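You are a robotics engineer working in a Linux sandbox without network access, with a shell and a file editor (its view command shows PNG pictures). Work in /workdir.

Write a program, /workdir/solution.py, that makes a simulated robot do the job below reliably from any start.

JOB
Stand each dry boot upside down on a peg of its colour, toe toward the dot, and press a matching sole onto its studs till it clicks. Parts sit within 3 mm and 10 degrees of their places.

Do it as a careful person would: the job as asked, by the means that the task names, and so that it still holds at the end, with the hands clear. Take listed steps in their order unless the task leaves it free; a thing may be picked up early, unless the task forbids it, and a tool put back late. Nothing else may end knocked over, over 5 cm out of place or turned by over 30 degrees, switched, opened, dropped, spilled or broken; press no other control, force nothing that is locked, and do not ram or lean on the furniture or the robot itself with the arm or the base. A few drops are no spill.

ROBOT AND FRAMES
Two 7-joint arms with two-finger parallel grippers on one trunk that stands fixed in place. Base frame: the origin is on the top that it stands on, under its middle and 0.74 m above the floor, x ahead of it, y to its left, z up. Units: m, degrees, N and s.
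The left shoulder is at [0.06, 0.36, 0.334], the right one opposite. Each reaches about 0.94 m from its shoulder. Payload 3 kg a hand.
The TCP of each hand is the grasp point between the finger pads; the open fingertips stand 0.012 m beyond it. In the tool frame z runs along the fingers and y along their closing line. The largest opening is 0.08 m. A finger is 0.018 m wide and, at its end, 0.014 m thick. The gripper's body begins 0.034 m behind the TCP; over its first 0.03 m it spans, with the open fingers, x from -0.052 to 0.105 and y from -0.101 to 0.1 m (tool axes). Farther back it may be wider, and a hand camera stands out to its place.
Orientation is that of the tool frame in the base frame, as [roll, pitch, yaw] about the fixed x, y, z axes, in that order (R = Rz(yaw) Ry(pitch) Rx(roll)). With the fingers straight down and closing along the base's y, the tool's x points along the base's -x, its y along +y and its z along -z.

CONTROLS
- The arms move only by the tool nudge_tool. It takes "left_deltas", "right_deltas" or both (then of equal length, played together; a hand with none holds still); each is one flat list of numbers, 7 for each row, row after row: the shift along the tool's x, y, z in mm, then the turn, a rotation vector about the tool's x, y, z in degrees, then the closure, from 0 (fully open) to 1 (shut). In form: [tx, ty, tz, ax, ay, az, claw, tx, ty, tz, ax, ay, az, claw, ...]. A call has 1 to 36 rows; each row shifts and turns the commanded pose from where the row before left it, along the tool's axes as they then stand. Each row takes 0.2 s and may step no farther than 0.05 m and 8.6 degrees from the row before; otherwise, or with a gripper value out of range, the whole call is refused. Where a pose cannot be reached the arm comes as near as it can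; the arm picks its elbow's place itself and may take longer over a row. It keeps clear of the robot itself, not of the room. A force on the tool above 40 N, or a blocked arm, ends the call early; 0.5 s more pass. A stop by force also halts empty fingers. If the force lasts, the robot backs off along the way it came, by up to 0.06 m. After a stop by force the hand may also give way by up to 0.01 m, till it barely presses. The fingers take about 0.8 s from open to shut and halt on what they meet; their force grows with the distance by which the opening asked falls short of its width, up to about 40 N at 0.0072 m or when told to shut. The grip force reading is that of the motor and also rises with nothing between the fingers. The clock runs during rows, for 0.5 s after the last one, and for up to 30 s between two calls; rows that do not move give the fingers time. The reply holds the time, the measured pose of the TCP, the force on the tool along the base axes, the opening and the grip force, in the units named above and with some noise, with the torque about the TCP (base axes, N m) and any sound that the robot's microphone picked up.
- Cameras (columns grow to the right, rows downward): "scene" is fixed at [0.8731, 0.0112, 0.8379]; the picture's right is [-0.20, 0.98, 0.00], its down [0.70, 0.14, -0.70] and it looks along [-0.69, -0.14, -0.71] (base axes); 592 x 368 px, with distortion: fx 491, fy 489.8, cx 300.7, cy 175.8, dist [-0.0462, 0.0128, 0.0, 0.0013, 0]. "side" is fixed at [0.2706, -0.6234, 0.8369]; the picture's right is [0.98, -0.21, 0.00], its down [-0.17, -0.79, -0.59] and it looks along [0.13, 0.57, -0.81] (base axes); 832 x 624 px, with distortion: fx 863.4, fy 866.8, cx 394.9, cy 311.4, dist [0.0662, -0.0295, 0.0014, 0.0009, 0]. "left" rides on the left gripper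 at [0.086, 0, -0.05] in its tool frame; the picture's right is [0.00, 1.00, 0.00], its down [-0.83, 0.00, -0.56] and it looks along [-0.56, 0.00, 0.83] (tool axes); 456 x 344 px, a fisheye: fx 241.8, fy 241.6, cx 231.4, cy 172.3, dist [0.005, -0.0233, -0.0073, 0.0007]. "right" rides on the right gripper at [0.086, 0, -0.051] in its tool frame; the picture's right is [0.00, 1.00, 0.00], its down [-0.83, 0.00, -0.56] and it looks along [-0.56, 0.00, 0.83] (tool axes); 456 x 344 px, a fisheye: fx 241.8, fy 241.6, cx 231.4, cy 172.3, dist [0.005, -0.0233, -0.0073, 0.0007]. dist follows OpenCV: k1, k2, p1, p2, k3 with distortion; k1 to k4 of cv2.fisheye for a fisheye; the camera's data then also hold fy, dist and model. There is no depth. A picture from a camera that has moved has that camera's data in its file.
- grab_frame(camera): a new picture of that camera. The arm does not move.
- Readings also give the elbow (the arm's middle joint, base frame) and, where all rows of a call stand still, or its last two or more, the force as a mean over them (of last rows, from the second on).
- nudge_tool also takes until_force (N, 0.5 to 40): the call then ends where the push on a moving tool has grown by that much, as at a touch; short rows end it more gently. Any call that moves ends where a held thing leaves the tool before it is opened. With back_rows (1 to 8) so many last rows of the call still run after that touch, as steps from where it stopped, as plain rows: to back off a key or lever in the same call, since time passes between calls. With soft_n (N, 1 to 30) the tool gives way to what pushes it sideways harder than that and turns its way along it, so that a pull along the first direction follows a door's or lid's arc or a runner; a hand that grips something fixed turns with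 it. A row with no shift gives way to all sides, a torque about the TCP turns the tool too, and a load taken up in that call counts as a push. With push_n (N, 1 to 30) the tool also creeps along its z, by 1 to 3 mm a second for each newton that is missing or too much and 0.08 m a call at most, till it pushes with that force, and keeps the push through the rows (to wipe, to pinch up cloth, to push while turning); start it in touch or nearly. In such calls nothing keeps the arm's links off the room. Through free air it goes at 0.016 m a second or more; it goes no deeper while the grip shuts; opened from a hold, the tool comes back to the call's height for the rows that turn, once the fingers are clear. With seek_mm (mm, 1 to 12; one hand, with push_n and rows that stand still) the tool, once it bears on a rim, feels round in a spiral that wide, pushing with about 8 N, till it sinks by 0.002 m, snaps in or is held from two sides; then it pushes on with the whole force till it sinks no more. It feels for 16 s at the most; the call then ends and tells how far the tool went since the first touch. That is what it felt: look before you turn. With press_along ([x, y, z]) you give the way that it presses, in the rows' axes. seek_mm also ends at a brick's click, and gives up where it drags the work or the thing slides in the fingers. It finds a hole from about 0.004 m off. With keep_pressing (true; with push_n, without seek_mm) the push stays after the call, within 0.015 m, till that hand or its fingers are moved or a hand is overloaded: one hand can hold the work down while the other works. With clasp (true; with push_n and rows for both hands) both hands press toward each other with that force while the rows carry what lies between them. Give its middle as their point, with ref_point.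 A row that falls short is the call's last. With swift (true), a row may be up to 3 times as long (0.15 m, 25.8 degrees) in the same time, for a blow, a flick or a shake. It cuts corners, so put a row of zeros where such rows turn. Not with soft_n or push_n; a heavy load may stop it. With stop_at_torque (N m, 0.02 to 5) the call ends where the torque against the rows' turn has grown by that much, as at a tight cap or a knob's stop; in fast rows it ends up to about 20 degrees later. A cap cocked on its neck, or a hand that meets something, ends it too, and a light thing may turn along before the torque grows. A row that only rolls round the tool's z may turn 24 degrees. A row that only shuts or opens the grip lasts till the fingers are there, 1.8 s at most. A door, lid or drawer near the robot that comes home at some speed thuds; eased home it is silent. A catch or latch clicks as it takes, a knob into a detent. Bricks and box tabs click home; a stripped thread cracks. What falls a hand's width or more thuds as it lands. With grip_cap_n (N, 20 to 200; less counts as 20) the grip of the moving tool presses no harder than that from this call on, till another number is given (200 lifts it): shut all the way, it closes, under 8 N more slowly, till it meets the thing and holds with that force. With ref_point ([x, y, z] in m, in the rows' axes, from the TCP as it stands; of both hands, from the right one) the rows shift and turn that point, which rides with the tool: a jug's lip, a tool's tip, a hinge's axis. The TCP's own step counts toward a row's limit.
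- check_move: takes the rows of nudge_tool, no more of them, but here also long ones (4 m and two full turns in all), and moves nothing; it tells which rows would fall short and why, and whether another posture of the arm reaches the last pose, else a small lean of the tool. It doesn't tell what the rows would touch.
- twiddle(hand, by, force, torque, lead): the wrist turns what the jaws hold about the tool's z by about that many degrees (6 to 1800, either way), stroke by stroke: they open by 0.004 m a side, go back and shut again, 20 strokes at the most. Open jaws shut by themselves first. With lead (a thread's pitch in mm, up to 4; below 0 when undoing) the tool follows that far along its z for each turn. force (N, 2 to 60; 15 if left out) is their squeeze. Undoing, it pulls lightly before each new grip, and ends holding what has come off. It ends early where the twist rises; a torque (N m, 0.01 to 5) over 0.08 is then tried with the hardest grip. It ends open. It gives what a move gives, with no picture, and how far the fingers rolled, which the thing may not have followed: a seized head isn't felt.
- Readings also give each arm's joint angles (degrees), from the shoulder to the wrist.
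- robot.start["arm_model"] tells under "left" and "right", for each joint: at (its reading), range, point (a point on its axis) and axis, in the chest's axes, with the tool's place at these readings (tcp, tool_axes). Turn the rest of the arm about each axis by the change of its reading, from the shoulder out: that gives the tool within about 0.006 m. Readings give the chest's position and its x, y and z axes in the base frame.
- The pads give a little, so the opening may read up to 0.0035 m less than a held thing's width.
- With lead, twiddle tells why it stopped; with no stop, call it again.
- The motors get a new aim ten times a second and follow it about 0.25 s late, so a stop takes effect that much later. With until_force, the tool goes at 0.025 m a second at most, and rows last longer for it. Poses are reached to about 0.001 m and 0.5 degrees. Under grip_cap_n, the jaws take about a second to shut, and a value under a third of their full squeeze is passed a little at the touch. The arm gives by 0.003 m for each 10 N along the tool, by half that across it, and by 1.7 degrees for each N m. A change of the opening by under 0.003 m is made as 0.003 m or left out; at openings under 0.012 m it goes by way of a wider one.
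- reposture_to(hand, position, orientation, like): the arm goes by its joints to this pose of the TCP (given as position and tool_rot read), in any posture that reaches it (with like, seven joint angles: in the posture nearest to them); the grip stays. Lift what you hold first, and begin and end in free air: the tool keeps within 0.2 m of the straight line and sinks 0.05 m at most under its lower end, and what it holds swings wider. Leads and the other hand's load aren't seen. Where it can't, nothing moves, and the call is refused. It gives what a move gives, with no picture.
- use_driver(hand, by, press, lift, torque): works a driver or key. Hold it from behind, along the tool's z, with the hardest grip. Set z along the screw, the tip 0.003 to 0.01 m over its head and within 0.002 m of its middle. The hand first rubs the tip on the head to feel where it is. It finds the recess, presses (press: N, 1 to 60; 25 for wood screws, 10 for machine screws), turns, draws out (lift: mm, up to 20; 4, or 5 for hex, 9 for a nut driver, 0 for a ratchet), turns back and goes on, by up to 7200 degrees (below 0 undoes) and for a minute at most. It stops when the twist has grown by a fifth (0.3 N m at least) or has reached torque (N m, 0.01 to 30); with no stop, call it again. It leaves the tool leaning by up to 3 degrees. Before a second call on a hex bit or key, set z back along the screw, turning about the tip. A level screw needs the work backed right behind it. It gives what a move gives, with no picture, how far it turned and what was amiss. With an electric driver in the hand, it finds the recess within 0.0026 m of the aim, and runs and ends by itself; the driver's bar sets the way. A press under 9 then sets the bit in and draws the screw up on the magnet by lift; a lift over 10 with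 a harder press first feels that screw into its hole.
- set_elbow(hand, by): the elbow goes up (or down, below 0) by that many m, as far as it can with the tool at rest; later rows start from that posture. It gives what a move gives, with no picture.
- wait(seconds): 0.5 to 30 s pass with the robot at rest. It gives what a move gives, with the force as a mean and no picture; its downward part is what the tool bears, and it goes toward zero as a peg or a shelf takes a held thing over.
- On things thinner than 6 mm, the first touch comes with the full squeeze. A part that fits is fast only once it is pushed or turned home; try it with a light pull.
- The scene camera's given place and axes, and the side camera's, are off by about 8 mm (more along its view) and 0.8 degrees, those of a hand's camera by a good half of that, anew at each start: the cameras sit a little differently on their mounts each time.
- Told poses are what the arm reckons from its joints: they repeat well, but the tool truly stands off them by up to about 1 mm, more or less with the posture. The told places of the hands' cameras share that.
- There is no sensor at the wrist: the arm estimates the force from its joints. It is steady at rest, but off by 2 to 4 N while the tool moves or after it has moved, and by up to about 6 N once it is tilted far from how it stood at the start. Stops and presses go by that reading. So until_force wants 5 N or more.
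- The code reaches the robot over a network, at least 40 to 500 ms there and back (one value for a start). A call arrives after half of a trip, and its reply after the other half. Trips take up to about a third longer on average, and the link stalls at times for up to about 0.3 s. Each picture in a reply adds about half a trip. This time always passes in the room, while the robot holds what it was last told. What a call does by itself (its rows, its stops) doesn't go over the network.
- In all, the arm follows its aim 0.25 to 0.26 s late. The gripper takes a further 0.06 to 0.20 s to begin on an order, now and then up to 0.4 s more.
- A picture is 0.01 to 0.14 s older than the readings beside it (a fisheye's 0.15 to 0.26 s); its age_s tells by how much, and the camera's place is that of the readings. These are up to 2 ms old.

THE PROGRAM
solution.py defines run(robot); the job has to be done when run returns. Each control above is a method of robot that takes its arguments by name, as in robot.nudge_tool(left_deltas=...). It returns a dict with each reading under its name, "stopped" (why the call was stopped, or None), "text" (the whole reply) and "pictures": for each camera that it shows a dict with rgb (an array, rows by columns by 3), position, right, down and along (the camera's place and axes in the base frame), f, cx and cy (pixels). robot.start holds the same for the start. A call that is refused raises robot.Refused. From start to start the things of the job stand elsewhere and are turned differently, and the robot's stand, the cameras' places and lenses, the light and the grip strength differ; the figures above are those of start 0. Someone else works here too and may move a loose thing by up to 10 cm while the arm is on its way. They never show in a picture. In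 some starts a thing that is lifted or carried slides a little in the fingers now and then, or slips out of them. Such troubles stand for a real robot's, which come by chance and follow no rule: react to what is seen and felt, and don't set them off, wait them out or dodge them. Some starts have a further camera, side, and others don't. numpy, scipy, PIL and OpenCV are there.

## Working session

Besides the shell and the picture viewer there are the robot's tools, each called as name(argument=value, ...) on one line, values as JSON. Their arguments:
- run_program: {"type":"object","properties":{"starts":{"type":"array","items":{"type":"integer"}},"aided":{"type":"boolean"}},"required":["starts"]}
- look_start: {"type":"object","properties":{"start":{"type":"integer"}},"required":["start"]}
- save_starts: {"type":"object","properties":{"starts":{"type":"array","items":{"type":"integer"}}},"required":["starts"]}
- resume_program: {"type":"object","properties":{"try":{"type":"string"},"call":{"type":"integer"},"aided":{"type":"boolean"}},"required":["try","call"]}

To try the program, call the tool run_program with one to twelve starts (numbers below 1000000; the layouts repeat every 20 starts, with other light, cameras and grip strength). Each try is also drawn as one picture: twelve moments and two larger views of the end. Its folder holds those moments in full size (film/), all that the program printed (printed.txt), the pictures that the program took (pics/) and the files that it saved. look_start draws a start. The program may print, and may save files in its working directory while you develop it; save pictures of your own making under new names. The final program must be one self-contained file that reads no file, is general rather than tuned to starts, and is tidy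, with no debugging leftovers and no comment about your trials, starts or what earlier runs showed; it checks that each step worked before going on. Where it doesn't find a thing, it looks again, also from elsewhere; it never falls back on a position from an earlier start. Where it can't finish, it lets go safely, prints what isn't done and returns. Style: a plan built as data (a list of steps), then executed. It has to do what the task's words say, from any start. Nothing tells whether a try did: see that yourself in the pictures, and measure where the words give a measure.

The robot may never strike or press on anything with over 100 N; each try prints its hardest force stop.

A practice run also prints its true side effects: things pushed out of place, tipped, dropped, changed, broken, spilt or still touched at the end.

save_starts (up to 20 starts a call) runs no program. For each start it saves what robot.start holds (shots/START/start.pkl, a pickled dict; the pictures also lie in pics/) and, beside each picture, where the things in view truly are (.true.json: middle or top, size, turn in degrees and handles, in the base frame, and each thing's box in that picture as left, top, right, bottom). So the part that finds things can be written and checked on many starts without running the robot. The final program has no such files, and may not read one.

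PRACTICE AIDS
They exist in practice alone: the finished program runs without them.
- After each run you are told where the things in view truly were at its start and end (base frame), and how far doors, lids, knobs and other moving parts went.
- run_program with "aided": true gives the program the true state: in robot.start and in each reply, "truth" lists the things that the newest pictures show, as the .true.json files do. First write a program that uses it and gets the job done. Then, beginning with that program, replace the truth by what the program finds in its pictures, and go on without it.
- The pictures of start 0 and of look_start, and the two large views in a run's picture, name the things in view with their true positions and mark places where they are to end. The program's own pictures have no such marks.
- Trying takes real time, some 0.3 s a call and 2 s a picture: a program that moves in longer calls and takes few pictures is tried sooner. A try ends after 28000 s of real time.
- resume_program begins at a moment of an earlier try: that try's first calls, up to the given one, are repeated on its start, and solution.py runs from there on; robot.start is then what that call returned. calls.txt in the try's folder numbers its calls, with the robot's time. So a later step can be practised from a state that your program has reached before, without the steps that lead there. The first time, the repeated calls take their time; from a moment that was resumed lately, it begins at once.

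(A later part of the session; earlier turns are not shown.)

run_program(starts=[302,304,305,306,308,309,311,314,317,318,322,329], aided=true)

```text
start 302: the program ran to its end; ended at 1371 s after 926 calls; force stops 0; side effects: none; picture: runs/042_start302/film.png
truly, at the start (base frame, m): dry blue boot middle [0.222, -0.204, 0.02], turned 17.0 degrees; dry blue boot middle [0.316, 0.138, 0.02], turned -120.0 degrees; dry pink boot middle [0.318, -0.136, 0.018], turned 66.0 degrees; dry pink boot middle [0.228, 0.203, 0.018], turned 107.0 degrees; large black sole middle [0.404, 0.117, 0.006], turned -130.0 degrees; large black sole middle [0.384, 0.028, 0.011], turned 132.0 degrees; small brown sole middle [0.115, 0.124, 0.006], turned -96.0 degrees; small brown sole middle [0.426, -0.187, 0.006], turned 85.0 degrees; small work board middle [0.275, 0.0, 0.005], turned 90.0 degrees; peg block middle [0.227, 0.0, 0.04], turned 90.0 degrees
truly, at the end (base frame, m): dry blue boot middle [0.223, -0.065, 0.072], turned 90.0 degrees; dry blue boot middle [0.223, -0.022, 0.072], turned 90.0 degrees; dry pink boot middle [0.222, 0.022, 0.068], turned 90.0 degrees; dry pink boot middle [0.222, 0.066, 0.068], turned 90.0 degrees; large black sole middle [0.225, -0.022, 0.095], turned 90.0 degrees; large black sole middle [0.224, -0.065, 0.095], turned 90.0 degrees; small brown sole middle [0.224, 0.023, 0.086], turned 90.0 degrees; small brown sole middle [0.224, 0.066, 0.086], turned 90.0 degrees

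start 304: the program ran to its end; ended at 1978 s after 1282 calls; force stops 0; side effects: none; picture: runs/042_start304/film.png
truly, at the start (base frame, m): dry blue boot middle [0.222, -0.154, 0.02], turned 17.0 degrees; dry blue boot middle [0.316, 0.188, 0.02], turned -120.0 degrees; dry pink boot middle [0.318, -0.086, 0.018], turned 66.0 degrees; dry pink boot middle [0.228, 0.253, 0.018], turned 106.0 degrees; large black sole middle [0.345, 0.107, 0.015], turned 29.0 degrees; large black sole middle [0.414, -0.212, 0.006], turned -37.0 degrees; small brown sole middle [0.371, 0.007, 0.015], turned 8.0 degrees; small brown sole middle [0.276, -0.243, 0.006], turned 132.0 degrees; small work board middle [0.275, 0.05, 0.005], turned 90.0 degrees
truly, at the end (base frame, m): dry blue boot middle [0.222, -0.015, 0.072], turned 89.0 degrees; dry blue boot middle [0.222, 0.029, 0.072], turned 90.0 degrees; dry pink boot middle [0.221, 0.117, 0.068], turned 90.0 degrees; dry pink boot middle [0.221, 0.072, 0.068], turned 90.0 degrees; large black sole middle [0.224, -0.015, 0.095], turned 90.0 degrees; large black sole middle [0.224, 0.029, 0.095], turned 90.0 degrees; small brown sole middle [0.222, 0.072, 0.086], turned 90.0 degrees; small brown sole middle [0.223, 0.117, 0.086], turned 90.0 degrees

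start 305: the program ran to its end; ended at 1345 s after 916 calls; force stops 0; side effects: none; picture: runs/042_start305/film.png
truly, at the start (base frame, m): dry blue boot middle [0.322, -0.204, 0.02], turned 17.0 degrees; dry blue boot middle [0.416, 0.138, 0.02], turned -120.0 degrees; dry pink boot middle [0.418, -0.136, 0.018], turned 66.0 degrees; dry pink boot middle [0.328, 0.203, 0.018], turned 107.0 degrees; large black sole middle [0.431, 0.278, 0.006], turned -159.0 degrees; large black sole middle [0.42, -0.017, 0.015], turned 76.0 degrees; small brown sole middle [0.516, 0.139, 0.006], turned 162.0 degrees; small brown sole middle [0.485, -0.057, 0.011], turned 40.0 degrees; small work board middle [0.375, 0.0, 0.005], turned 90.0 degrees
truly, at the end (base frame, m): dry blue boot middle [0.323, -0.022, 0.072], turned 90.0 degrees; dry blue boot middle [0.323, -0.066, 0.072], turned 91.0 degrees; dry pink boot middle [0.322, 0.066, 0.068], turned 89.0 degrees; dry pink boot middle [0.322, 0.022, 0.068], turned 90.0 degrees; large black sole middle [0.325, -0.022, 0.095], turned 90.0 degrees; large black sole middle [0.325, -0.065, 0.095], turned 90.0 degrees; small brown sole middle [0.323, 0.022, 0.086], turned 90.0 degrees; small brown sole middle [0.323, 0.065, 0.086], turned 90.0 degrees; clay doughnut middle [0.21, -0.58, 0.009], turned -90.0 degrees

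start 306: the program ran to its end; ended at 2728 s after 1835 calls; force stops 0; side effects: none; picture: runs/042_start306/film.png
truly, at the start (base frame, m): dry blue boot middle [0.322, -0.154, 0.02], turned 17.0 degrees; dry blue boot middle [0.416, 0.188, 0.02], turned -120.0 degrees; dry pink boot middle [0.418, -0.086, 0.018], turned 66.0 degrees; dry pink boot middle [0.328, 0.253, 0.018], turned 106.0 degrees; large black sole middle [0.33, 0.344, 0.006], turned 127.0 degrees; large black sole middle [0.204, -0.063, 0.006], turned -122.0 degrees; small brown sole middle [0.389, 0.404, 0.006], turned -31.0 degrees; small brown sole middle [0.413, 0.028, 0.015], turned 130.0 degrees; small work board middle [0.375, 0.05, 0.005], turned 90.0 degrees; peg block middle [0.327, 0.05, 0.04], turned 90.0 degrees
truly, at the end (base frame, m): dry blue boot middle [0.323, -0.019, 0.072], turned 90.0 degrees; dry blue boot middle [0.323, 0.026, 0.072], turned 91.0 degrees; dry pink boot middle [0.321, 0.069, 0.068], turned 90.0 degrees; dry pink boot middle [0.321, 0.112, 0.068], turned 81.0 degrees; large black sole middle [0.325, -0.019, 0.095], turned 91.0 degrees; large black sole middle [0.325, 0.026, 0.095], turned 91.0 degrees; small brown sole middle [0.433, 0.155, 0.015], turned 90.0 degrees; small brown sole middle [0.323, 0.069, 0.086], turned 90.0 degrees; clay doughnut middle [0.21, -0.53, 0.009], turned -90.0 degrees; charm tin middle [0.2, -0.62, 0.01], turned 80.0 degrees

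start 308: the program ran to its end; ended at 1489 s after 879 calls; force stops 0; side effects: none; picture: runs/042_start308/film.png
truly, at the start (base frame, m): dry blue boot middle [0.272, -0.204, 0.02], turned 17.0 degrees; dry blue boot middle [0.366, 0.138, 0.02], turned -120.0 degrees; dry pink boot middle [0.368, -0.136, 0.018], turned 66.0 degrees; dry pink boot middle [0.278, 0.203, 0.018], turned 106.0 degrees; large black sole middle [0.171, 0.157, 0.006], turned -152.0 degrees; large black sole middle [0.46, -0.167, 0.006], turned -160.0 degrees; small brown sole middle [0.362, 0.299, 0.006], turned 36.0 degrees; small brown sole middle [0.457, -0.004, 0.006], turned 107.0 degrees; small work board middle [0.325, 0.0, 0.005], turned 90.0 degrees; peg block middle [0.277, 0.0, 0.04], turned 90.0 degrees
truly, at the end (base frame, m): dry blue boot middle [0.273, -0.065, 0.072], turned 91.0 degrees; dry blue boot middle [0.273, -0.021, 0.072], turned 90.0 degrees; dry pink boot middle [0.271, 0.023, 0.068], turned 90.0 degrees; dry pink boot middle [0.271, 0.067, 0.068], turned 90.0 degrees; large black sole middle [0.274, -0.02, 0.095], turned 90.0 degrees; large black sole middle [0.275, -0.064, 0.095], turned 90.0 degrees; small brown sole middle [0.273, 0.023, 0.086], turned 90.0 degrees; small brown sole middle [0.273, 0.067, 0.086], turned 90.0 degrees

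start 309: the program ran to its end; ended at 1490 s after 1013 calls; force stops 0; side effects: none; picture: runs/042_start309/film.png
truly, at the start (base frame, m): dry blue boot middle [0.272, -0.204, 0.02], turned 17.0 degrees; dry blue boot middle [0.366, 0.138, 0.02], turned -120.0 degrees; dry pink boot middle [0.368, -0.136, 0.018], turned 66.0 degrees; dry pink boot middle [0.278, 0.203, 0.018], turned 106.0 degrees; large black sole middle [0.355, 0.067, 0.015], turned -157.0 degrees; large black sole middle [0.163, -0.073, 0.006], turned -50.0 degrees; small brown sole middle [0.174, 0.156, 0.006], turned -139.0 degrees; small brown sole middle [0.374, -0.027, 0.015], turned -44.0 degrees; small work board middle [0.325, 0.0, 0.005], turned 90.0 degrees; peg block middle [0.277, 0.0, 0.04], turned 90.0 degrees
truly, at the end (base frame, m): dry blue boot middle [0.27, -0.066, 0.072], turned 90.0 degrees; dry blue boot middle [0.272, -0.022, 0.072], turned 88.0 degrees; dry pink boot middle [0.271, 0.022, 0.068], turned 88.0 degrees; dry pink boot middle [0.271, 0.066, 0.068], turned 89.0 degrees; large black sole middle [0.274, -0.022, 0.095], turned 89.0 degrees; large black sole middle [0.271, -0.066, 0.096], turned 89.0 degrees; small brown sole middle [0.273, 0.066, 0.086], turned 89.0 degrees; small brown sole middle [0.272, 0.022, 0.086], turned 89.0 degrees

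start 311: the program ran to its end; ended at 1390 s after 987 calls; force stops 0; side effects: none; picture: runs/042_start311/film.png
truly, at the start (base frame, m): dry blue boot middle [0.272, -0.154, 0.02], turned 17.0 degrees; dry blue boot middle [0.366, 0.188, 0.02], turned -120.0 degrees; dry pink boot middle [0.368, -0.086, 0.018], turned 66.0 degrees; dry pink boot middle [0.278, 0.253, 0.018], turned 107.0 degrees; large black sole middle [0.31, 0.369, 0.006], turned -99.0 degrees; large black sole middle [0.431, -0.189, 0.012], turned -150.0 degrees; small brown sole middle [0.236, 0.175, 0.015], turned 16.0 degrees; small brown sole middle [0.387, 0.007, 0.015], turned 21.0 degrees
truly, at the end (base frame, m): dry blue boot middle [0.273, 0.028, 0.072], turned 90.0 degrees; dry blue boot middle [0.273, -0.016, 0.072], turned 90.0 degrees; dry pink boot middle [0.272, 0.116, 0.068], turned 90.0 degrees; dry pink boot middle [0.272, 0.072, 0.068], turned 89.0 degrees; large black sole middle [0.275, 0.027, 0.095], turned 90.0 degrees; large black sole middle [0.274, -0.016, 0.095], turned 91.0 degrees; small brown sole middle [0.273, 0.116, 0.086], turned 90.0 degrees; small brown sole middle [0.273, 0.072, 0.086], turned 89.0 degrees; clay doughnut middle [0.16, -0.53, 0.009], turned -90.0 degrees

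start 314: the program ran to its end; ended at 1643 s after 973 calls; force stops 0; side effects: none; picture: runs/042_start314/film.png
truly, at the start (base frame, m): dry blue boot middle [0.222, -0.204, 0.02], turned 17.0 degrees; dry blue boot middle [0.316, 0.138, 0.02], turned -120.0 degrees; dry pink boot middle [0.318, -0.136, 0.018], turned 66.0 degrees; dry pink boot middle [0.228, 0.203, 0.018], turned 107.0 degrees; large black sole middle [0.397, 0.057, 0.006], turned -105.0 degrees; large black sole middle [0.381, -0.097, 0.012], turned -43.0 degrees; small brown sole middle [0.413, 0.125, 0.006], turned -170.0 degrees; small brown sole middle [0.112, -0.163, 0.006], turned 106.0 degrees
truly, at the end (base frame, m): dry blue boot middle [0.223, -0.067, 0.072], turned 90.0 degrees; dry blue boot middle [0.222, -0.023, 0.072], turned 90.0 degrees; dry pink boot middle [0.221, 0.064, 0.068], turned 89.0 degrees; dry pink boot middle [0.221, 0.021, 0.068], turned 90.0 degrees; large black sole middle [0.223, -0.023, 0.096], turned 90.0 degrees; large black sole middle [0.225, -0.067, 0.095], turned 91.0 degrees; small brown sole middle [0.223, 0.021, 0.086], turned 90.0 degrees; small brown sole middle [0.223, 0.064, 0.086], turned 90.0 degrees

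start 317: the program ran to its end; ended at 1836 s after 1036 calls; force stops 0; side effects: none; picture: runs/042_start317/film.png
truly, at the start (base frame, m): dry blue boot middle [0.222, -0.204, 0.02], turned 17.0 degrees; dry blue boot middle [0.316, 0.138, 0.02], turned -120.0 degrees; dry pink boot middle [0.318, -0.136, 0.018], turned 66.0 degrees; dry pink boot middle [0.228, 0.203, 0.018], turned 106.0 degrees; large black sole middle [0.405, 0.036, 0.006], turned 144.0 degrees; large black sole middle [0.324, -0.053, 0.015], turned -131.0 degrees; small brown sole middle [0.358, 0.247, 0.015], turned -163.0 degrees; small brown sole middle [0.12, -0.174, 0.006], turned 142.0 degrees; small work board middle [0.275, 0.0, 0.005], turned 90.0 degrees; peg block middle [0.227, 0.0, 0.04], turned 90.0 degrees
truly, at the end (base frame, m): dry blue boot middle [0.221, -0.064, 0.072], turned 90.0 degrees; dry blue boot middle [0.223, -0.02, 0.072], turned 91.0 degrees; dry pink boot middle [0.221, 0.023, 0.068], turned 89.0 degrees; dry pink boot middle [0.221, 0.068, 0.068], turned 92.0 degrees; large black sole middle [0.222, -0.064, 0.096], turned 90.0 degrees; large black sole middle [0.225, -0.019, 0.095], turned 90.0 degrees; small brown sole middle [0.223, 0.068, 0.086], turned 89.0 degrees; small brown sole middle [0.223, 0.023, 0.086], turned 89.0 degrees

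start 318: the program ran to its end; ended at 1333 s after 880 calls; force stops 0; side effects: none; picture: runs/042_start318/film.png
truly, at the start (base frame, m): dry blue boot middle [0.272, -0.304, 0.02], turned 17.0 degrees; dry blue boot middle [0.366, 0.038, 0.02], turned -120.0 degrees; dry pink boot middle [0.368, -0.236, 0.018], turned 66.0 degrees; dry pink boot middle [0.278, 0.103, 0.018], turned 106.0 degrees; large black sole middle [0.185, -0.134, 0.006], turned 44.0 degrees; large black sole middle [0.414, -0.162, 0.015], turned 180.0 degrees; small brown sole middle [0.454, 0.152, 0.006], turned 126.0 degrees; small brown sole middle [0.471, -0.281, 0.006], turned -72.0 degrees; small work board middle [0.325, -0.1, 0.005], turned 90.0 degrees; peg block middle [0.277, -0.1, 0.04], turned 90.0 degrees
truly, at the end (base frame, m): dry blue boot middle [0.273, -0.167, 0.072], turned 89.0 degrees; dry blue boot middle [0.273, -0.123, 0.072], turned 90.0 degrees; dry pink boot middle [0.271, -0.034, 0.068], turned 90.0 degrees; dry pink boot middle [0.272, -0.079, 0.068], turned 89.0 degrees; large black sole middle [0.275, -0.167, 0.095], turned 90.0 degrees; large black sole middle [0.275, -0.123, 0.095], turned 90.0 degrees; small brown sole middle [0.273, -0.079, 0.086], turned 90.0 degrees; small brown sole middle [0.273, -0.034, 0.086], turned 90.0 degrees

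start 322: the program ran to its end; ended at 1376 s after 975 calls; force stops 0; side effects: none; picture: runs/042_start322/film.png
truly, at the start (base frame, m): dry blue boot middle [0.222, -0.204, 0.02], turned 17.0 degrees; dry blue boot middle [0.316, 0.138, 0.02], turned -120.0 degrees; dry pink boot middle [0.318, -0.136, 0.018], turned 66.0 degrees; dry pink boot middle [0.228, 0.203, 0.018], turned 107.0 degrees; large black sole middle [0.404, 0.117, 0.006], turned -130.0 degrees; large black sole middle [0.384, 0.028, 0.011], turned 132.0 degrees; small brown sole middle [0.115, 0.124, 0.006], turned -96.0 degrees; small brown sole middle [0.426, -0.187, 0.006], turned 85.0 degrees
truly, at the end (base frame, m): dry blue boot middle [0.223, -0.022, 0.072], turned 89.0 degrees; dry blue boot middle [0.223, -0.066, 0.072], turned 89.0 degrees; dry pink boot middle [0.222, 0.022, 0.068], turned 91.0 degrees; dry pink boot middle [0.222, 0.066, 0.068], turned 91.0 degrees; large black sole middle [0.225, -0.022, 0.095], turned 90.0 degrees; large black sole middle [0.225, -0.067, 0.095], turned 90.0 degrees; small brown sole middle [0.223, 0.023, 0.086], turned 91.0 degrees; small brown sole middle [0.223, 0.067, 0.086], turned 90.0 degrees

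start 329: the program ran to its end; ended at 1725 s after 1154 calls; force stops 0; side effects: none; picture: runs/042_start329/film.png
truly, at the start (base frame, m): dry blue boot middle [0.272, -0.204, 0.02], turned 17.0 degrees; dry blue boot middle [0.366, 0.138, 0.02], turned -120.0 degrees; dry pink boot middle [0.368, -0.136, 0.018], turned 66.0 degrees; dry pink boot middle [0.278, 0.203, 0.018], turned 106.0 degrees; large black sole middle [0.355, 0.067, 0.015], turned -157.0 degrees; large black sole middle [0.163, -0.073, 0.006], turned -50.0 degrees; small brown sole middle [0.174, 0.156, 0.006], turned -139.0 degrees; small brown sole middle [0.374, -0.027, 0.015], turned -44.0 degrees; small work board middle [0.325, 0.0, 0.005], turned 90.0 degrees; peg block middle [0.277, 0.0, 0.04], turned 90.0 degrees
truly, at the end (base frame, m): dry blue boot middle [0.273, -0.065, 0.072], turned 90.0 degrees; dry blue boot middle [0.273, -0.022, 0.072], turned 89.0 degrees; dry pink boot middle [0.272, 0.022, 0.068], turned 89.0 degrees; dry pink boot middle [0.272, 0.066, 0.068], turned 91.0 degrees; large black sole middle [0.275, -0.022, 0.095], turned 90.0 degrees; large black sole middle [0.274, -0.065, 0.095], turned 90.0 degrees; small brown sole middle [0.273, 0.067, 0.086], turned 90.0 degrees; small brown sole middle [0.273, 0.021, 0.086], turned 90.0 degrees
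```

```bash
cd /workdir; cat runs/042_*/trace.txt | grep -c "TEST F"; cat runs/042_*/trace.txt | grep -c "TEST S"; for r in runs/042_*; do echo == $r; grep -v "^  *[0-9]" $r/trace.txt | grep -v "grown" | cut -c1-200 | head -30; done
```

```text
651
444
== runs/042_start302
   @ 587.3 call 372 nudge_tool stopped in row 7 (right hand): the force on the tool changed by as much as was asked; the commanded pose now lies on the row's line, as far along as the tool got None
   @ 801.1 call 532 nudge_tool stopped in row 11 (right hand): the force on the tool changed by as much as was asked; the commanded pose now lies on the row's line, as far along as the tool got None
   @ 815.2 call 541 nudge_tool stopped in row 6 (right hand): the force on the tool changed by as much as was asked; the commanded pose now lies on the row's line, as far along as the tool got None
   @ 820.0 call 544 nudge_tool stopped in row 9 (right hand): the force on the tool changed by as much as was asked; the commanded pose now lies on the row's line, as far along as the tool got None
   @ 864.9 call 576 nudge_tool stopped in row 11 (right hand): the force on the tool changed by as much as was asked; the commanded pose now lies on the row's line, as far along as the tool got None
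   @ 1029.8 call 689 nudge_tool stopped in row 10 (left hand): the force on the tool changed by as much as was asked; the commanded pose now lies on the row's line, as far along as the tool got None
   @ 1071.5 call 715 nudge_tool stopped in row 10 (left hand): the force on the tool changed by as much as was asked; the commanded pose now lies on the row's line, as far along as the tool got None
   @ 1275.8 call 857 nudge_tool stopped in row 8 (right hand): the force on the tool changed by as much as was asked; the commanded pose now lies on the row's line, as far along as the tool got None
all done
times {'reposture_to': (163, 2.39), 'wait': (142, 1.09), 'grab_frame': (142, 0.81), 'nudge_tool': (479, 2.47)} cpu 83
== runs/042_start304
   @ 565.3 call 363 nudge_tool stopped in row 10 (right hand): the force on the tool changed by as much as was asked; the commanded pose now lies on the row's line, as far along as the tool got None
   @ 614.0 call 398 nudge_tool stopped in row 10 (right hand): the force on the tool changed by as much as was asked; the commanded pose now lies on the row's line, as far along as the tool got None
   @ 618.9 call 401 nudge_tool stopped in row 9 (right hand): the force on the tool changed by as much as was asked; the commanded pose now lies on the row's line, as far along as the tool got None
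   @ 627.6 call 407 nudge_tool stopped in row 9 (right hand): the force on the tool changed by as much as was asked; the commanded pose now lies on the row's line, as far along as the tool got None
press a sole onto pink boot 1: the pink boot is not where it was
press a sole onto pink boot 1: the pink boot is not where it was
   @refused right [  -3   13   40  154  150  -17 -157] [ 63  10   0 140  -1  30  63] [0.288 0.073 0.131]
   @refused right [  -3   13   40  154  150  -17 -157] [ 30  12  20 147  74   6 -47] [ 0.392 -0.044  0.104]
press a sole onto pink boot 1: the pink boot is not where it was
press a sole onto pink boot 1: the pink boot is not where it was
press a sole onto pink boot 1: the pink boot is not where it was
   @ 1394.1 call 881 nudge_tool stopped in row 7 (right hand): the force on the tool changed by as much as was asked; the commanded pose now lies on the row's line, as far along as the tool got None
   @ 1691.2 call 1087 nudge_tool stopped in row 12 (left hand): the force on the tool changed by as much as was asked; the commanded pose now lies on the row's line, as far along as the tool got None
   @ 1853.0 call 1198 nudge_tool stopped in row 9 (right hand): the force on the tool changed by as much as was asked; the commanded pose now lies on the row's line, as far along as the tool got None
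   @ 1861.6 call 1204 nudge_tool stopped in row 9 (right hand): the force on the tool changed by as much as was asked; the commanded pose now lies on the row's line, as far along as the tool got None
all done
times {'reposture_to': (277, 3.37), 'wait': (231, 1.23), 'grab_frame': (231, 0.83), 'nudge_tool': (541, 2.56)} cpu 163
== runs/042_start305
   @ 590.9 call 389 nudge_tool stopped in row 7 (left hand): the force on the tool changed by as much as was asked; the commanded pose now lies on the row's line, as far along as the tool got None
   @ 663.2 call 436 nudge_tool stopped in row 9 (left hand): the force on the tool changed by as much as was asked; the commanded pose now lies on the row's line, as far along as the tool got None
   @ 994.3 call 666 nudge_tool stopped in row 10 (right hand): the force on the tool changed by as much as was asked; the commanded pose now lies on the row's line, as far along as the tool got None
   @ 1098.9 call 739 nudge_tool stopped in row 7 (right hand): the force on the tool changed by as much as was asked; the commanded pose now lies on the row's line, as far along as the tool got None
all done
times {'reposture_to': (146, 2.12), 'wait': (144, 1.03), 'grab_frame': (144, 0.79), 'nudge_tool': (482, 2.52)} cpu 82
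== runs/042_start306
   @ 219.6 call 145 nudge_tool stopped in row 5 (right hand): the held thing left the tool; the commanded pose is now the measured one None
stand pink boot 2 on its peg: the pink boot slipped out of the right hand
   @ 614.4 call 421 nudge_tool stopped in row 7 (left hand): the force on the tool changed by as much as was asked; the commanded pose now lies on the row's line, as far along as the tool got None
   @ 655.8 call 453 nudge_tool stopped in row 7 (left hand): the force on the tool changed by as much as was asked; the commanded pose now lies on the row's line, as far along as the tool got None
   @ 842.5 call 586 nudge_tool stopped in row 9 (left hand): the force on the tool changed by as much as was asked; the commanded pose now lies on the row's line, as far along as the tool got None
   @ 901.1 call 627 nudge_tool stopped in row 13 (left hand): the force on the tool changed by as much as was asked; the commanded pose now lies on the row's line, as far along as the tool got None
press a sole onto pink boot 2: the pink boot is not where it was
press a sole onto pink boot 2: the pink boot is not where it was
press a sole onto pink boot 2: the pink boot is not where it was
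press a sole onto pink boot 2: the pink boot is not where it was
press a sole onto pink boot 2: the pink boot is not where it was
while making ready again: the peg block was not found
press a sole onto blue boot 1: a hand is not free
   @ 1552.5 call 1049 nudge_tool stopped in row 11 (left hand): the force on the tool changed by as much as was asked; the commanded pose now lies on the row's line, as far along as the tool got None
   @refused left [-29  17  42 150 145 -20 -99] [ 14  14  17 144  74   6 -26] [0.496 0.159 0.104]
press a sole onto blue boot 2: the blue boot is not where it was
press a sole onto blue boot 2: the blue boot is not where it was
press a sole onto blue boot 2: the blue boot is not where it was
while making ready again: the peg block was not found
press a sole onto blue boot 2: a hand is not free
   @ 2083.3 call 1405 nudge_tool stopped in row 2 (left hand): the force on the tool changed by as much as was asked; the commanded pose now lies on the row's line, as far along as the tool got None
check the work: not in place: pink boot
check the work: not in place: pink boot
check the work: not in place: pink boot
check the work: not in place: pink boot
check the work: not in place: pink boot
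press a sole onto pink boot 2: the pink boot is not where it was
press a sole onto pink boot 2: the pink boot is not where it was
press a sole onto pink boot 2: the pink boot is not where it was
while making ready again: the peg block was not found
== runs/042_start308
   @ 1181.0 call 684 nudge_tool stopped in row 12 (right hand): the force on the tool changed by as much as was asked; the commanded pose now lies on the row's line, as far along as the tool got None
   @ 1199.2 call 693 nudge_tool stopped in row 11 (right hand): the force on the tool changed by as much as was asked; the commanded pose now lies on the row's line, as far along as the tool got None
   @ 1352.5 call 789 nudge_tool stopped in row 12 (right hand): the force on the tool changed by as much as was asked; the commanded pose now lies on the row's line, as far along as the tool got None
   @ 1405.4 call 824 nudge_tool stopped in row 12 (right hand): the force on the tool changed by as much as was asked; the commanded pose now lies on the row's line, as far along as the tool got None
   @ 1429.8 call 841 nudge_tool stopped in row 7 (right hand): the force on the tool changed by as much as was asked; the commanded pose now lies on the row's line, as far along as the tool got None
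all done
times {'reposture_to': (150, 2.38), 'wait': (139, 1.21), 'grab_frame': (139, 0.97), 'nudge_tool': (451, 2.74)} cpu 80
== runs/042_start309
   @ 600.0 call 413 nudge_tool stopped in row 9 (left hand): the force on the tool changed by as much as was asked; the commanded pose now lies on the row's line, as far along as the tool got None
   @ 604.5 call 416 nudge_tool stopped in row 8 (left hand): the force on the tool changed by as much as was asked; the commanded pose now lies on the row's line, as far along as the tool got None
press a sole onto pink boot 2: the brown sole does not lie as it did
   @ 1212.4 call 818 nudge_tool stopped in row 10 (left hand): the force on the tool changed by as much as was asked; the commanded pose now lies on the row's line, as far along as the tool got None
   @ 1227.3 call 827 nudge_tool stopped in row 9 (left hand): the force on the tool changed by as much as was asked; the commanded pose now lies on the row's line, as far along as the tool got None
   @ 1336.8 call 898 nudge_tool stopped in row 8 (right hand): the force on the tool changed by as much as was asked; the commanded pose now lies on the row's line, as far along as the tool got None
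all done
times {'reposture_to': (181, 2.16), 'wait': (161, 0.99), 'grab_frame': (161, 0.76), 'nudge_tool': (510, 2.42)} cpu 143
== runs/042_start311
   @refused right [ 21   8   5 121   3  45 -21] [ 66  40   8 102   7  25 -39] [0.255 0.313 0.091]
   @refused right [ 42  24   7 112   4  35 -29] [ 66  40   8 102   7  25 -39] [0.255 0.313 0.091]
   @refused right [ 53  32   9 107   4  30 -34] [ 66  40   8 102   7  25 -39] [0.255 0.313 0.091]
   @refused right [ 58  36  10 105   4  27 -35] [ 66  40   8 102   7  25 -39] [0.255 0.313 0.091]
   @refused right [ 60  38  11 104   2  26 -35] [ 66  40   8 102   7  25 -39] [0.255 0.313 0.091]
a view was left out: no clear way for the right arm
   @ 629.4 call 430 nudge_tool stopped in row 10 (left hand): the force on the tool changed by as much as was asked; the commanded pose now lies on the row's line, as far along as the tool got None
   @ 845.0 call 579 nudge_tool stopped in row 13 (right hand): the force on the tool changed by as much as was asked; the commanded pose now lies on the row's line, as far along as the tool got None
   @ 918.6 call 634 nudge_tool stopped in row 11 (right hand): the force on the tool changed by as much as was asked; the commanded pose now lies on the row's line, as far along as the tool got None
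   @refused left [-32  14  39 153 150 -18  26] [ 14   8  15 152  75   5  37] [0.465 0.212 0.108]
   @ 1051.9 call 734 nudge_tool stopped in row 10 (left hand): the force on the tool changed by as much as was asked; the commanded pose now lies on the row's line, as far along as the tool got None
all done
times {'reposture_to': (179, 2.12), 'wait': (149, 1.01), 'grab_frame': (149, 0.78), 'nudge_tool': (504, 2.41)} cpu 105
== runs/042_start314
   @refused left [ 44  -3   3 152 123  30 102] [ 60  -7  -5 155  -1  33  57] [0.289 0.023 0.173]
   @ 719.6 call 411 nudge_tool stopped in row 13 (right hand): the force on the tool changed by as much as was asked; the commanded pose now lies on the row's line, as far along as the tool got None
   @ 725.2 call 414 nudge_tool stopped in row 9 (right hand): the force on the tool changed by as much as was asked; the commanded pose now lies on the row's line, as far along as the tool got None
   @ 730.7 call 417 nudge_tool stopped in row 10 (right hand): the force on the tool changed by as much as was asked; the commanded pose now lies on the row's line, as far along as the tool got None
   @ 767.1 call 440 nudge_tool stopped in row 13 (right hand): the force on the tool changed by as much as was asked; the commanded pose now lies on the row's line, as far along as the tool got None
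   @ 778.1 call 446 nudge_tool stopped in row 12 (right hand): the force on the tool changed by as much as was asked; the commanded pose now lies on the row's line, as far along as the tool got None
   @ 947.6 call 551 nudge_tool stopped in row 7 (left hand): the force on the tool changed by as much as was asked; the commanded pose now lies on the row's line, as far along as the tool got None
   @ 1230.2 call 720 nudge_tool stopped in row 12 (left hand): the force on the tool changed by as much as was asked; the commanded pose now lies on the row's line, as far along as the tool got None
   @ 1403.4 call 822 nudge_tool stopped in row 11 (left hand): the force on the tool changed by as much as was asked; the commanded pose now lies on the row's line, as far along as the tool got None
press a sole onto blue boot 2: the black sole has slid in the left hand
all done
times {'reposture_to': (174, 2.5), 'wait': (150, 1.26), 'grab_frame': (150, 1.0), 'nudge_tool': (498, 2.84)} cpu 91
== runs/042_start317
   @ 714.6 call 388 nudge_tool stopped in row 13 (left hand): the force on the tool changed by as much as was asked; the commanded pose now lies on the row's line, as far along as the tool got None
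   @ 771.9 call 423 nudge_tool stopped in row 8 (left hand): the force on the tool changed by as much as was asked; the commanded pose now lies on the row's line, as far along as the tool got None
   @ 778.0 call 426 nudge_tool stopped in row 12 (left hand): the force on the tool changed by as much as was asked; the commanded pose now lies on the row's line, as far along as the tool got None
   @ 933.7 call 522 nudge_tool stopped in row 8 (right hand): the force on the tool changed by as much as was asked; the commanded pose now lies on the row's line, as far along as the tool got None
   @ 976.9 call 548 nudge_tool stopped in row 9 (right hand): the force on the tool changed by as much as was asked; the commanded pose now lies on the row's line, as far along as the tool got None
   @ 988.0 call 554 nudge_tool stopped in row 12 (right hand): the force on the tool changed by as much as was asked; the commanded pose now lies on the row's line, as far along as the tool got None
press a sole onto pink boot 2: the pink boot is not where it was
   @ 1145.9 call 633 nudge_tool stopped in row 2 (right hand): the force on the tool changed by as much as was asked; the commanded pose now lies on the row's line, as far along as the tool got None
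   @ 1349.5 call 752 nudge_tool stopped in row 11 (right hand): the force on the tool changed by as much as was asked; the commanded pose now lies on the row's line, as far along as the tool got None
   @ 1451.6 call 813 nudge_tool stopped in row 11 (right hand): the force on the tool changed by as much as was asked; the commanded pose now lies on the row's line, as far along as the tool got None
   @ 1473.4 call 825 nudge_tool stopped in row 12 (right hand): the force on the tool changed by as much as was asked; the commanded pose now lies on the row's line, as far along as the tool got None
press a sole onto blue boot 1: the black sole has slid in the right hand
   @ 1770.5 call 997 nudge_tool stopped in row 11 (right hand): the force on the tool changed by as much as was asked; the commanded pose now lies on the row's line, as far along as the tool got None
all done
times {'reposture_to': (199, 2.85), 'wait': (169, 1.31), 'grab_frame': (169, 1.0), 'nudge_tool': (499, 2.81)} cpu 119
== runs/042_start318
   @ 619.0 call 398 nudge_tool stopped in row 10 (right hand): the force on the tool changed by as much as was asked; the commanded pose now lies on the row's line, as far along as the tool got None
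   @ 645.6 call 416 nudge_tool stopped in row 9 (right hand): the force on the tool changed by as much as was asked; the commanded pose now lies on the row's line, as far along as the tool got None
   @ 826.7 call 543 nudge_tool stopped in row 11 (left hand): the force on the tool changed by as much as was asked; the commanded pose now lies on the row's line, as far along as the tool got None
   @ 1256.9 call 826 nudge_tool stopped in row 10 (left hand): the force on the tool changed by as much as was asked; the commanded pose now lies on the row's line, as far along as the tool got None
   @ 1278.5 call 843 nudge_tool stopped in row 9 (left hand): the force on the tool changed by as much as was asked; the commanded pose now lies on the row's line, as far along as the tool got None
all done
times {'reposture_to': (157, 2.37), 'wait': (137, 1.12), 'grab_frame': (137, 0.83), 'nudge_tool': (449, 2.51)} cpu 76
== runs/042_start322
stand blue boot 1 on its peg: the blue boot does not lie as it did
   @ 761.8 call 526 nudge_tool stopped in row 10 (right hand): the force on the tool changed by as much as was asked; the commanded pose now lies on the row's line, as far along as the tool got None
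   @ 945.1 call 660 nudge_tool stopped in row 7 (left hand): the force on the tool changed by as much as was asked; the commanded pose now lies on the row's line, as far along as the tool got None
   @refused left [-26  18  88 152 -38  33  92] [-27 -24  66 166 -27  -7 104] [0.403 0.1   0.199]
   @ 1055.5 call 738 nudge_tool stopped in row 7 (left hand): the force on the tool changed by as much as was asked; the commanded pose now lies on the row's line, as far along as the tool got None
   @ 1288.0 call 907 nudge_tool stopped in row 9 (left hand): the force on the tool changed by as much as was asked; the commanded pose now lies on the row's line, as far along as the tool got None
all done
times {'reposture_to': (176, 2.3), 'wait': (152, 1.02), 'grab_frame': (152, 0.77), 'nudge_tool': (494, 2.42)} cpu 103
== runs/042_start329
   @ 688.8 call 453 nudge_tool stopped in row 13 (right hand): the force on the tool changed by as much as was asked; the commanded pose now lies on the row's line, as far along as the tool got None
   @ 845.9 call 565 nudge_tool stopped in row 8 (left hand): the force on the tool changed by as much as was asked; the commanded pose now lies on the row's line, as far along as the tool got None
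   @ 869.9 call 580 nudge_tool stopped in row 12 (left hand): the force on the tool changed by as much as was asked; the commanded pose now lies on the row's line, as far along as the tool got None
   @ 928.9 call 623 nudge_tool stopped in row 12 (left hand): the force on the tool changed by as much as was asked; the commanded pose now lies on the row's line, as far along as the tool got None
press a sole onto pink boot 2: the pink boot is not where it was
press a sole onto pink boot 2: the pink boot is not where it was
   @ 1390.6 call 917 nudge_tool stopped in row 10 (left hand): the force on the tool changed by as much as was asked; the commanded pose now lies on the row's line, as far along as the tool got None
   @ 1407.8 call 929 nudge_tool stopped in row 13 (left hand): the force on the tool changed by as much as was asked; the commanded pose now lies on the row's line, as far along as the tool got None
   @ 1424.8 call 943 nudge_tool stopped in row 8 (left hand): the force on the tool changed by as much as was asked; the commanded pose now lies on the row's line, as far along as the tool got None
   @ 1572.7 call 1042 nudge_tool stopped in row 9 (right hand): the force on the tool changed by as much as was asked; the commanded pose now lies on the row's line, as far along as the tool got None
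all done
times {'reposture_to': (214, 2.73), 'wait': (193, 1.11), 'grab_frame': (193, 0.76), 'nudge_tool': (554, 2.43)} cpu 146
```

```bash
cd /workdir; grep -h "SET RIGHT" runs/042_*/trace.txt | wc -l; grep -c "SET RIGHT" runs/042_*/trace.txt; awk '/TEST/{next} {print}' runs/042_start306/trace.txt | sed -n '/^press a sole onto pink boot 2/,$p' | cut -c1-170 | head -70
```

```text
3
runs/042_start302/trace.txt:0
runs/042_start304/trace.txt:0
runs/042_start305/trace.txt:0
runs/042_start306/trace.txt:1
runs/042_start308/trace.txt:0
runs/042_start309/trace.txt:0
runs/042_start311/trace.txt:0
runs/042_start314/trace.txt:0
runs/042_start317/trace.txt:1
runs/042_start318/trace.txt:0
runs/042_start322/trace.txt:0
runs/042_start329/trace.txt:1
press a sole onto pink boot 2: the pink boot is not where it was
  957 125 block again [0.9  0.88 1.   1.   0.38 0.36 0.6  0.68] [327.1  48.6  33.9]
  957 125 in place brown sole 0.83 [ 0.59 -0.54 -0.23  0.5   1.    0.13]
  957 125 in place pink boot 0.74 [ 1.3  1.5 -0.   2.8 -3.8  9.6]
  957 125 in place blue boot 0.63 [ 2.1 -0.3 -0.5 -0.6 -4.  -0. ]
  957 125 in place blue boot 0.72 [ 2.   0.1 -0.6  1.  -3.8  0.1]
  979 125 put down brown sole [0.426 0.155 0.023] [-0.011  0.112  0.154]
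  988 127 plan brown sole 0.94 [0.427 0.155 0.013] [0. 0. 1.] ('left', 267, 0, (False, 3))
  998 129 pick 2 0.87 0.94 0.88 [ 0.05 -0.15  0.43  0.    0.   -0.49]
  998 129 turned 0.58
  1009 130 hold left brown sole 0.96 [ 0.68 -0.03  0.59 -0.06  0.68  0.16]
  1009 130 SLID 0.96 [ 1.1 -0.1  0.3  0.1  0.3  0. ]
  1014 132 hold left brown sole 0.81 [ 0.07 -0.01 -0.01  0.01 -0.14 -0.01]
  1014 132 marks [0.   0.54 0.62 0.02 0.21 0.25 0.2  0.12] [ 0.88  -0.325 -0.244] 0.4
  1014 132 in place pink boot 0.63 [ 1.2  1.2  0.3  3.5 -3.3 10.1]
press a sole onto pink boot 2: the pink boot is not where it was
  1064 143 block again [0.92 0.88 1.   1.   0.39 0.36 0.6  0.67] [327.1  48.7  34. ]
  1064 143 in place brown sole 0.83 [ 0.67 -0.7  -0.22 -0.78  0.13  0.22]
  1064 143 in place pink boot 0.8 [ 1.3  1.5 -0.1  2.9 -4.   9. ]
  1064 143 in place blue boot 0.66 [ 1.7 -0.3 -0.4 -0.9 -2.8 -0.1]
  1064 143 in place blue boot 0.7 [ 1.6  0.3 -0.2  1.3 -3.5  0.1]
  1087 143 put down brown sole [0.428 0.156 0.023] [0.054 0.856 0.708]
  1096 145 plan brown sole 0.95 [0.431 0.154 0.013] [0. 0. 1.] ('left', 267, 0, (False, 3))
  1107 147 pick 2 0.85 0.96 0.9 [ 0.22 -0.34 -0.15  0.   -0.    0.03]
  1107 147 turned 0.58
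  1117 148 hold left brown sole 0.96 [ 0.36 -0.04  0.3  -0.07 -0.47 -0.3 ]
  1123 150 hold left brown sole 0.96 [ 0.37 -0.01  0.29 -0.08 -0.39 -0.18]
  1123 150 marks [0.   0.05 0.75 0.   0.21 0.29 0.23 0.11] [ 0.818 -0.125 -0.56 ] 0.4
  1123 150 in place pink boot 0.56 [ 1.1  1.4 -0.4  4.1 -4.2  9.8]
press a sole onto pink boot 2: the pink boot is not where it was
  1170 161 block again [0.9  0.88 1.   1.   0.39 0.37 0.62 0.67] [327.2  48.9  34.1]
  1170 161 in place brown sole 0.83 [ 0.64 -0.73 -0.19 -0.99  0.4   0.36]
  1170 161 in place pink boot 0.77 [ 1.3  1.6 -0.1  3.  -3.9  9.3]
  1170 161 in place blue boot 0.66 [ 1.8 -0.4 -0.3 -1.  -3.2  0.5]
  1170 161 in place blue boot 0.73 [ 1.6  0.3 -0.1  1.1 -3.8  0.5]
  1188 161 put down brown sole [0.429 0.156 0.023] [-0.398  0.03   0.652]
  1203 163 not at brown sole [ 0.207 -0.537  0.009] []
  1218 165 plan brown sole 0.94 [0.431 0.154 0.013] [0. 0. 1.] ('left', 265, 0, (False, 3))
  1228 167 pick 2 0.81 0.97 0.89 [ 0.17 -0.37 -0.12  0.    0.   -0.65]
  1228 167 turned 0.58
  1237 168 hold left brown sole 0.95 [ 0.26 -0.07  0.38  0.09 -0.23  0.01]
  1243 170 hold left brown sole 0.96 [ 0.27 -0.08  0.39  0.14 -0.24  0.02]
  1243 170 marks [0.   0.46 0.64 0.12 0.21 0.25 0.18 0.12] [ 0.573 -0.54  -0.061] 0.5
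  1243 170 in place pink boot 0.58 [ 1.4  1.3  0.6  3.8 -3.4  9.8]
press a sole onto pink boot 2: the pink boot is not where it was
  1290 181 block again [0.9  0.88 1.   1.   0.38 0.35 0.63 0.65] [327.1  48.8  34.1]
  1290 181 in place brown sole 0.84 [ 0.69 -0.65 -0.15  0.14  0.99  0.27]
  1290 181 in place pink boot 0.8 [ 1.4  1.7 -0.2  2.9 -3.8  8.9]
  1290 181 in place blue boot 0.67 [ 2.  -0.4 -0.5 -0.8 -3.7  0.2]
  1290 181 in place blue boot 0.7 [ 1.8  0.2 -0.3  1.2 -3.8  0.3]
  1311 181 put down brown sole [0.429 0.155 0.022] [-0.226  0.057 -0.122]
  1326 183 not at brown sole [ 0.205 -0.541  0.008] []
  1340 185 plan brown sole 0.94 [0.439 0.146 0.013] [0. 0. 1.] ('left', 266, 0, (False, 3))
  1351 187 pick 2 0.89 0.96 0.89 [ 0.11 -0.73  0.05  0.    0.   -0.49]
  1351 187 turned 0.59
  1358 188 hold left brown sole 0.95 [ 0.04 -0.04  0.17  0.01 -0.59 -0.09]
  1364 190 hold left brown sole 0.95 [ 0.13 -0.05  0.12  0.05 -0.49 -0.05]
  1364 190 marks [0.   0.45 0.64 0.11 0.2  0.27 0.2  0.12] [ 0.734 -0.252 -0.608] 0.4
  1364 190 in place pink boot 0.59 [ 1.2  1.3 -0.   3.7 -3.9  9.6]
press a sole onto pink boot 2: the pink boot is not where it was
while making ready again: the peg block was not found
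press a sole onto blue boot 1: a hand is not free
  1413 198 put down brown sole [0.429 0.155 0.023] [-0.227  0.258 -0.151]
  1428 200 plan black sole 0.94 [ 0.205 -0.063  0.004] [0. 0. 1.] ('left', 264, 0, (False, 1))
  1439 202 pick 2 0.87 0.94 0.78 [ 0.19 -0.59  0.32 -0.    0.   -0.43]
  1439 202 turned 0.53
  1447 203 hold left black sole 0.97 [ 0.15 -0.01 -0.06 -0.15 -0.03 -0.12]
  1458 205 hold left black sole 0.89 [ 0.15 -0.04 -0.05 -0.02 -0.26 -0.19]
  1458 205 marks [0.27 0.   0.54 0.8  0.   0.   0.18 0.43] [-0.726 -0.285  0.74 ] 0.6
  1458 205 in place blue boot 0.57 [ 2.9 -0.8  1.4 -1.2 -6.4  1. ]
```

```bash
cd /workdir; cat dev/p7_find.py; cat dev/data.py
```

```text
# ---------------------------------------------------------------- finding the mat, the block and its marks

PLAN_CORNER, PLAN_GRAIN, PLAN_SIZE = np.array([0.0, -0.55]), 0.002, (320, 550)
MARKS = np.array([[x, y, 0] for x in (DOT_X, PEG_X) for y in PEG_YS])
MARK_RADII = np.repeat([0.005, 0.008], len(PEG_YS))


def balance(camera, views):
    """Take the mat, the one big bluish thing before the robot, for the camera's grey."""
    tints = []
    for view in views:
        pixels = view.project(np.mgrid[0.16:0.5:0.005, -0.3:0.3:0.005, MAT_TOP:1].reshape(3, -1).T)[None]
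        tints.append(sample(view.raw_tint, pixels)[0][sample(view.free, pixels)[0] > 0])
    tints = np.vstack(tints)
    camera.white = np.median(tints[tints[:, 1] > np.percentile(tints[:, 1], 85) - 0.05], 0)


def ground_plan(views, colour, z):
    """Seen from above, how much each place at a height has a colour, as a mean over the views."""
    grid = np.mgrid[:PLAN_SIZE[0], :PLAN_SIZE[1]].transpose(1, 2, 0) * PLAN_GRAIN + PLAN_CORNER
    grid = np.dstack([grid, np.full(PLAN_SIZE, z)])
    total, count = np.zeros(PLAN_SIZE), 1e-3
    for view in views:
        pixels = view.project(grid)
        weight = sample(view.free, pixels) / np.sum((grid - view.eye) ** 2, -1) ** 2
        total, count = total + weight * sample(view.likeness(colour), pixels), count + weight
    return (total / count).astype(np.float32)


def on_plan(plan, points):
    return sample(plan, (points[..., 1::-1] - PLAN_CORNER[::-1]) / PLAN_GRAIN)


def best_overlay(layers, pose):
    """The level pose near a given one at which weighted points score highest on their plans, and that score."""
    steps = np.mgrid[-3:4, -3:4, -3:4].reshape(3, -1).T
    for size in (0.004, 0.0015, 0.0005):
        poses = np.array([shifted(pose, [x, y, 0]) @ frame(turn(Z, 300 * yaw)) for x, y, yaw in size * steps])
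        score = sum(on_plan(plan, carry_balls(poses, points)) @ points[:, 3] for plan, points in layers)
        pose = poses[score.argmax()]
    return pose, score.max()


def border(half):
    """Points just within a rectangle's sides, weighing 1 in all, and just without, weighing -1."""
    corners = np.array([[1, 1, 0], [1, -1, 0], [-1, -1, 0], [-1, 1, 0], [1, 1, 0]])
    return np.vstack([balls(a * np.r_[half + out, 0], b * np.r_[half + out, 0], -np.sign(out) / 160, 20)
                      for out in (-0.004, -0.0015, 0.0015, 0.004) for a, b in zip(corners, corners[1:])])


def rectangle(plan, half, z):
    """The middle and the turn at which a rectangle best fills a patch of the plan, with y along its length."""
    size = int(2.4 * half.max() / PLAN_GRAIN) | 1
    offsets = (np.mgrid[:size, :size].transpose(1, 2, 0) - size // 2) * PLAN_GRAIN
    found = []
    for yaw in range(-90, 90, 5):
        beyond = (np.abs(offsets @ turn(Z, yaw)[:2, :2]) - half).max(-1)
        inside, around = beyond < 0, (beyond > 0) & (beyond < 0.02)
        stencil = (inside / inside.sum() - around / around.sum()).astype(np.float32)
        score = cv2.filter2D(plan, -1, stencil, borderType=cv2.BORDER_CONSTANT)
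        place = np.array(np.unravel_index(score.argmax(), score.shape)) * PLAN_GRAIN + PLAN_CORNER
        found.append((score.max(), frame(turn(Z, yaw), np.r_[place, z])))
    return max(found, key=lambda option: option[0])[1]


def find_mat(views):
    plan = np.maximum(ground_plan(views, "mat", MAT_TOP), ground_plan(views, "blue", MAT_TOP))
    pose, score = best_overlay([(plan, border(MAT_HALF))], rectangle(plan, MAT_HALF, MAT_TOP))
    if score < 0.15:
        raise Trouble("the mat was not found")
    return pose


def rough_blocks(views):
    """The two frames, half a turn apart, that the block may have."""
    wood, blue, pink = (ground_plan(views, colour, BLOCK_TOP) for colour in ("wood", "blue", "pink"))
    marked = cv2.GaussianBlur(np.maximum(blue, pink), (0, 0), 1.5)
    spots = np.c_[MARKS, np.full(len(MARKS), 0.25)]
    pose, score = best_overlay([(wood, border(BLOCK_HALF)), (marked, spots)], rectangle(wood, BLOCK_HALF, BLOCK_TOP))
    if score < 0.3:
        raise Trouble("the peg block was not found")
    return [pose, pose @ frame(turn(Z, 180), (PEG_X + DOT_X) * X)]


def peg_colours(block, views):
    dots = carry(block, MARKS[:len(PEG_YS)])
    bluer = sum(sample(view.likeness("blue") - view.likeness("pink"), view.project(dots)[None])[0] for view in views)
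    return ["blue" if value > 0 else "pink" for value in bluer]


def strongest(view, likeness, centre, reach):
    """The middle of the strongest spot within reach of a level place."""
    offsets = np.mgrid[-24:25, -24:25, 0:1][..., 0].transpose(1, 2, 0) * 0.001
    patch = cv2.GaussianBlur(sample(likeness, view.project(centre + offsets)), (0, 0), 4)
    patch = patch * (np.linalg.norm(offsets, axis=-1) < reach)
    return centre + offsets.reshape(-1, 3)[patch.argmax()] if patch.max() > 0.15 else centre


def fit_marks(block, views, camera=None, yaw_spread=5.0):
    """Fit the block's frame, and the camera's mount if one is given, to the rims of the dots and rings.

    Returns the frame and, for each mark, the share of its rim that lies where it should."""
    start, values = block, np.zeros(11)
    spread = np.r_[0.01, 0.01, 0.001 if camera else 0.0004, math.radians(yaw_spread), 0.0003, [0.006] * 3, [0.01] * 3]
    free = 11 if camera else 5

    def place(values):
        if camera:
            camera.mount = camera.told_mount @ twist(values[5:])
        return shifted(start, values[:3]) @ twist([0, 0, 0, 0, 0, values[3]])

    def misses(values, rims):
        block = place(values)
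        return np.concatenate([np.linalg.norm(view.on_level(pixels, block[2, 3]) - carry(block, MARKS[index]), axis=1)
                               - MARK_RADII[index] - values[4] for view, pixels, index in rims])

    likenesses = [view.likeness("mark") for view in views]
    for reach, scale in ((0.004, 0.006), (0.004, 0.0015), (0.002, 0.0004), (0.0012, 0.0003)):
        rims = []
        for view, likeness in zip(views, likenesses):
            centres = carry(block, MARKS)
            if camera and scale > 0.005:
                coloured = np.maximum(view.likeness("blue"), view.likeness("pink"))
                centres = [strongest(view, coloured, centre, 0.017) for centre in centres]
            found = [view.disc_edges(likeness, centre, radius, reach) for centre, radius in zip(centres, MARK_RADII)]
            rims.append((view, np.vstack(found), np.repeat(np.arange(len(MARKS)), [len(pixels) for pixels in found])))
        if sum(len(rim[1]) for rim in rims) < 12:
            return start, np.zeros(len(MARKS))

        def residuals(some):
            miss = misses(np.r_[some, values[free:]], rims) / scale
            return np.r_[miss / np.sqrt(1 + miss ** 2), some / spread[:free]]

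        values[:free] = least_squares(residuals, values[:free], x_scale=spread[:free], max_nfev=20).x
        block = place(values)
    fitting = np.abs(misses(values, rims)) < 0.0006
    return block, np.bincount(np.concatenate([rim[2] for rim in rims]), fitting, len(MARKS)) / (28 * len(views))


import glob,os,sys
P="p1_geom p2_arm p3_see p4_fit p5_room p6_hand p7_find p8_parts p9_grip p10_job".split()
exec(''.join(open(f'/workdir/dev/{p}.py').read() for p in P if os.path.exists(f'/workdir/dev/{p}.py')))
import pickle,time
sys.path.insert(0,'/workdir/dev')
from mont import mont
np.set_printoptions(precision=4, suppress=True, linewidth=170)
def load(run):
    D=pickle.load(open(f'/workdir/runs/{run}/log.pkl','rb')); L=D['log']
    cell=Cell(type('R',(),{'start':D['start']})())
    truth={}
    for d in L:
        h=cell.hands[HANDS.index(d['cam'])]
        v=View(d,d[d['cam']+'_pose'],d[d['cam']+'_opening'],h.camera); v.tag=d['tag']; v.cam=d['cam']; v.d=d; d['view']=v
        for t in d['truth'] or []: truth[(t['name'],round(t['centre'][0],2),round(t['centre'][1],2))]=t
    return cell,[d['view'] for d in L],list(truth.values())
def loadcal(n):
    cell,V,T=load(f'010_start{n}'); c=pickle.load(open('/workdir/dev/cal10.pkl','rb'))[n]
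    for h,(m,w) in zip(cell.hands,c['cams']): h.camera.mount=m; h.camera.white=w
    cell.room.mat,cell.room.block,cell.room.colours=c['mat'],c['block'],c['col']
    return cell,V,T
KIND={k.colour:k for k in KINDS}
def draw(v,kind,pose,size=110,sc=2,edges=True):
    c=v.project(carry(pose,kind.middle))
    im=cv2.getRectSubPix(v.rgb,(size,size),tuple(map(float,c)))
    im=cv2.resize((255*(im/255)**0.8).astype(np.uint8),None,fx=sc,fy=sc,interpolation=cv2.INTER_CUBIC)
    f=lambda p:(p-c)*sc+size*sc/2-0.5
    for h in kind.hulls:
        cv2.polylines(im,[cv2.convexHull(np.round(16*f(v.project(carry(pose,h)))).astype(np.int32))],True,(255,255,0),1,cv2.LINE_AA,4)
    if edges:
        r,_=edge_rays(kind,pose,v,0.002); e=v.eye
        for p in f(v.project(e+r*0.1)).round().astype(int):
            if 0<=p[0]<size*sc and 0<=p[1]<size*sc: im[p[1],p[0]]=(255,0,0)
    return im

def TRACE(*a,**k): pass
def state(run,i):
    """cell as it stood at picture i of a run, and all views"""
    D=pickle.load(open(f'/workdir/runs/{run}/log.pkl','rb')); L=D['log']
    cell=Cell(type('R',(),{'start':D['start']})()); d=L[i]; s=d['state']; room=cell.room
    room.block,room.mat,room.colours=s['block'],s['mat'],s['colours']
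    for c,pose,peg,q in s['parts']:
        p=Part(KIND[c],pose,q); p.peg=peg; room.parts.append(p)
    cell.readings=dict(cell.readings)
    for h,(m,w),held in zip(cell.hands,s['cams'],s['held']):
        h.camera.mount,h.camera.white=m,w; P=d[h.name+'_pose']
        cell.readings.update({h.name+'_position':P[:3,3],h.name+'_tool_rot':Rotation.from_matrix(P[:3,:3]).as_euler('xyz',degrees=True),h.name+'_joint angles':d[h.name+'_q'],h.name+'_opening':d[h.name+'_opening']})
        if held: h.part=Part(KIND[held[0]],P@held[1]); h.hold=held[1]; h.grip_width=d[h.name+'_opening']
    V=[]
    for d in L:
        v=View(d,d[d['cam']+'_pose'],d[d['cam']+'_opening'],cell.hands[HANDS.index(d['cam'])].camera); v.d=d; V.append(v)
    return cell,V
```

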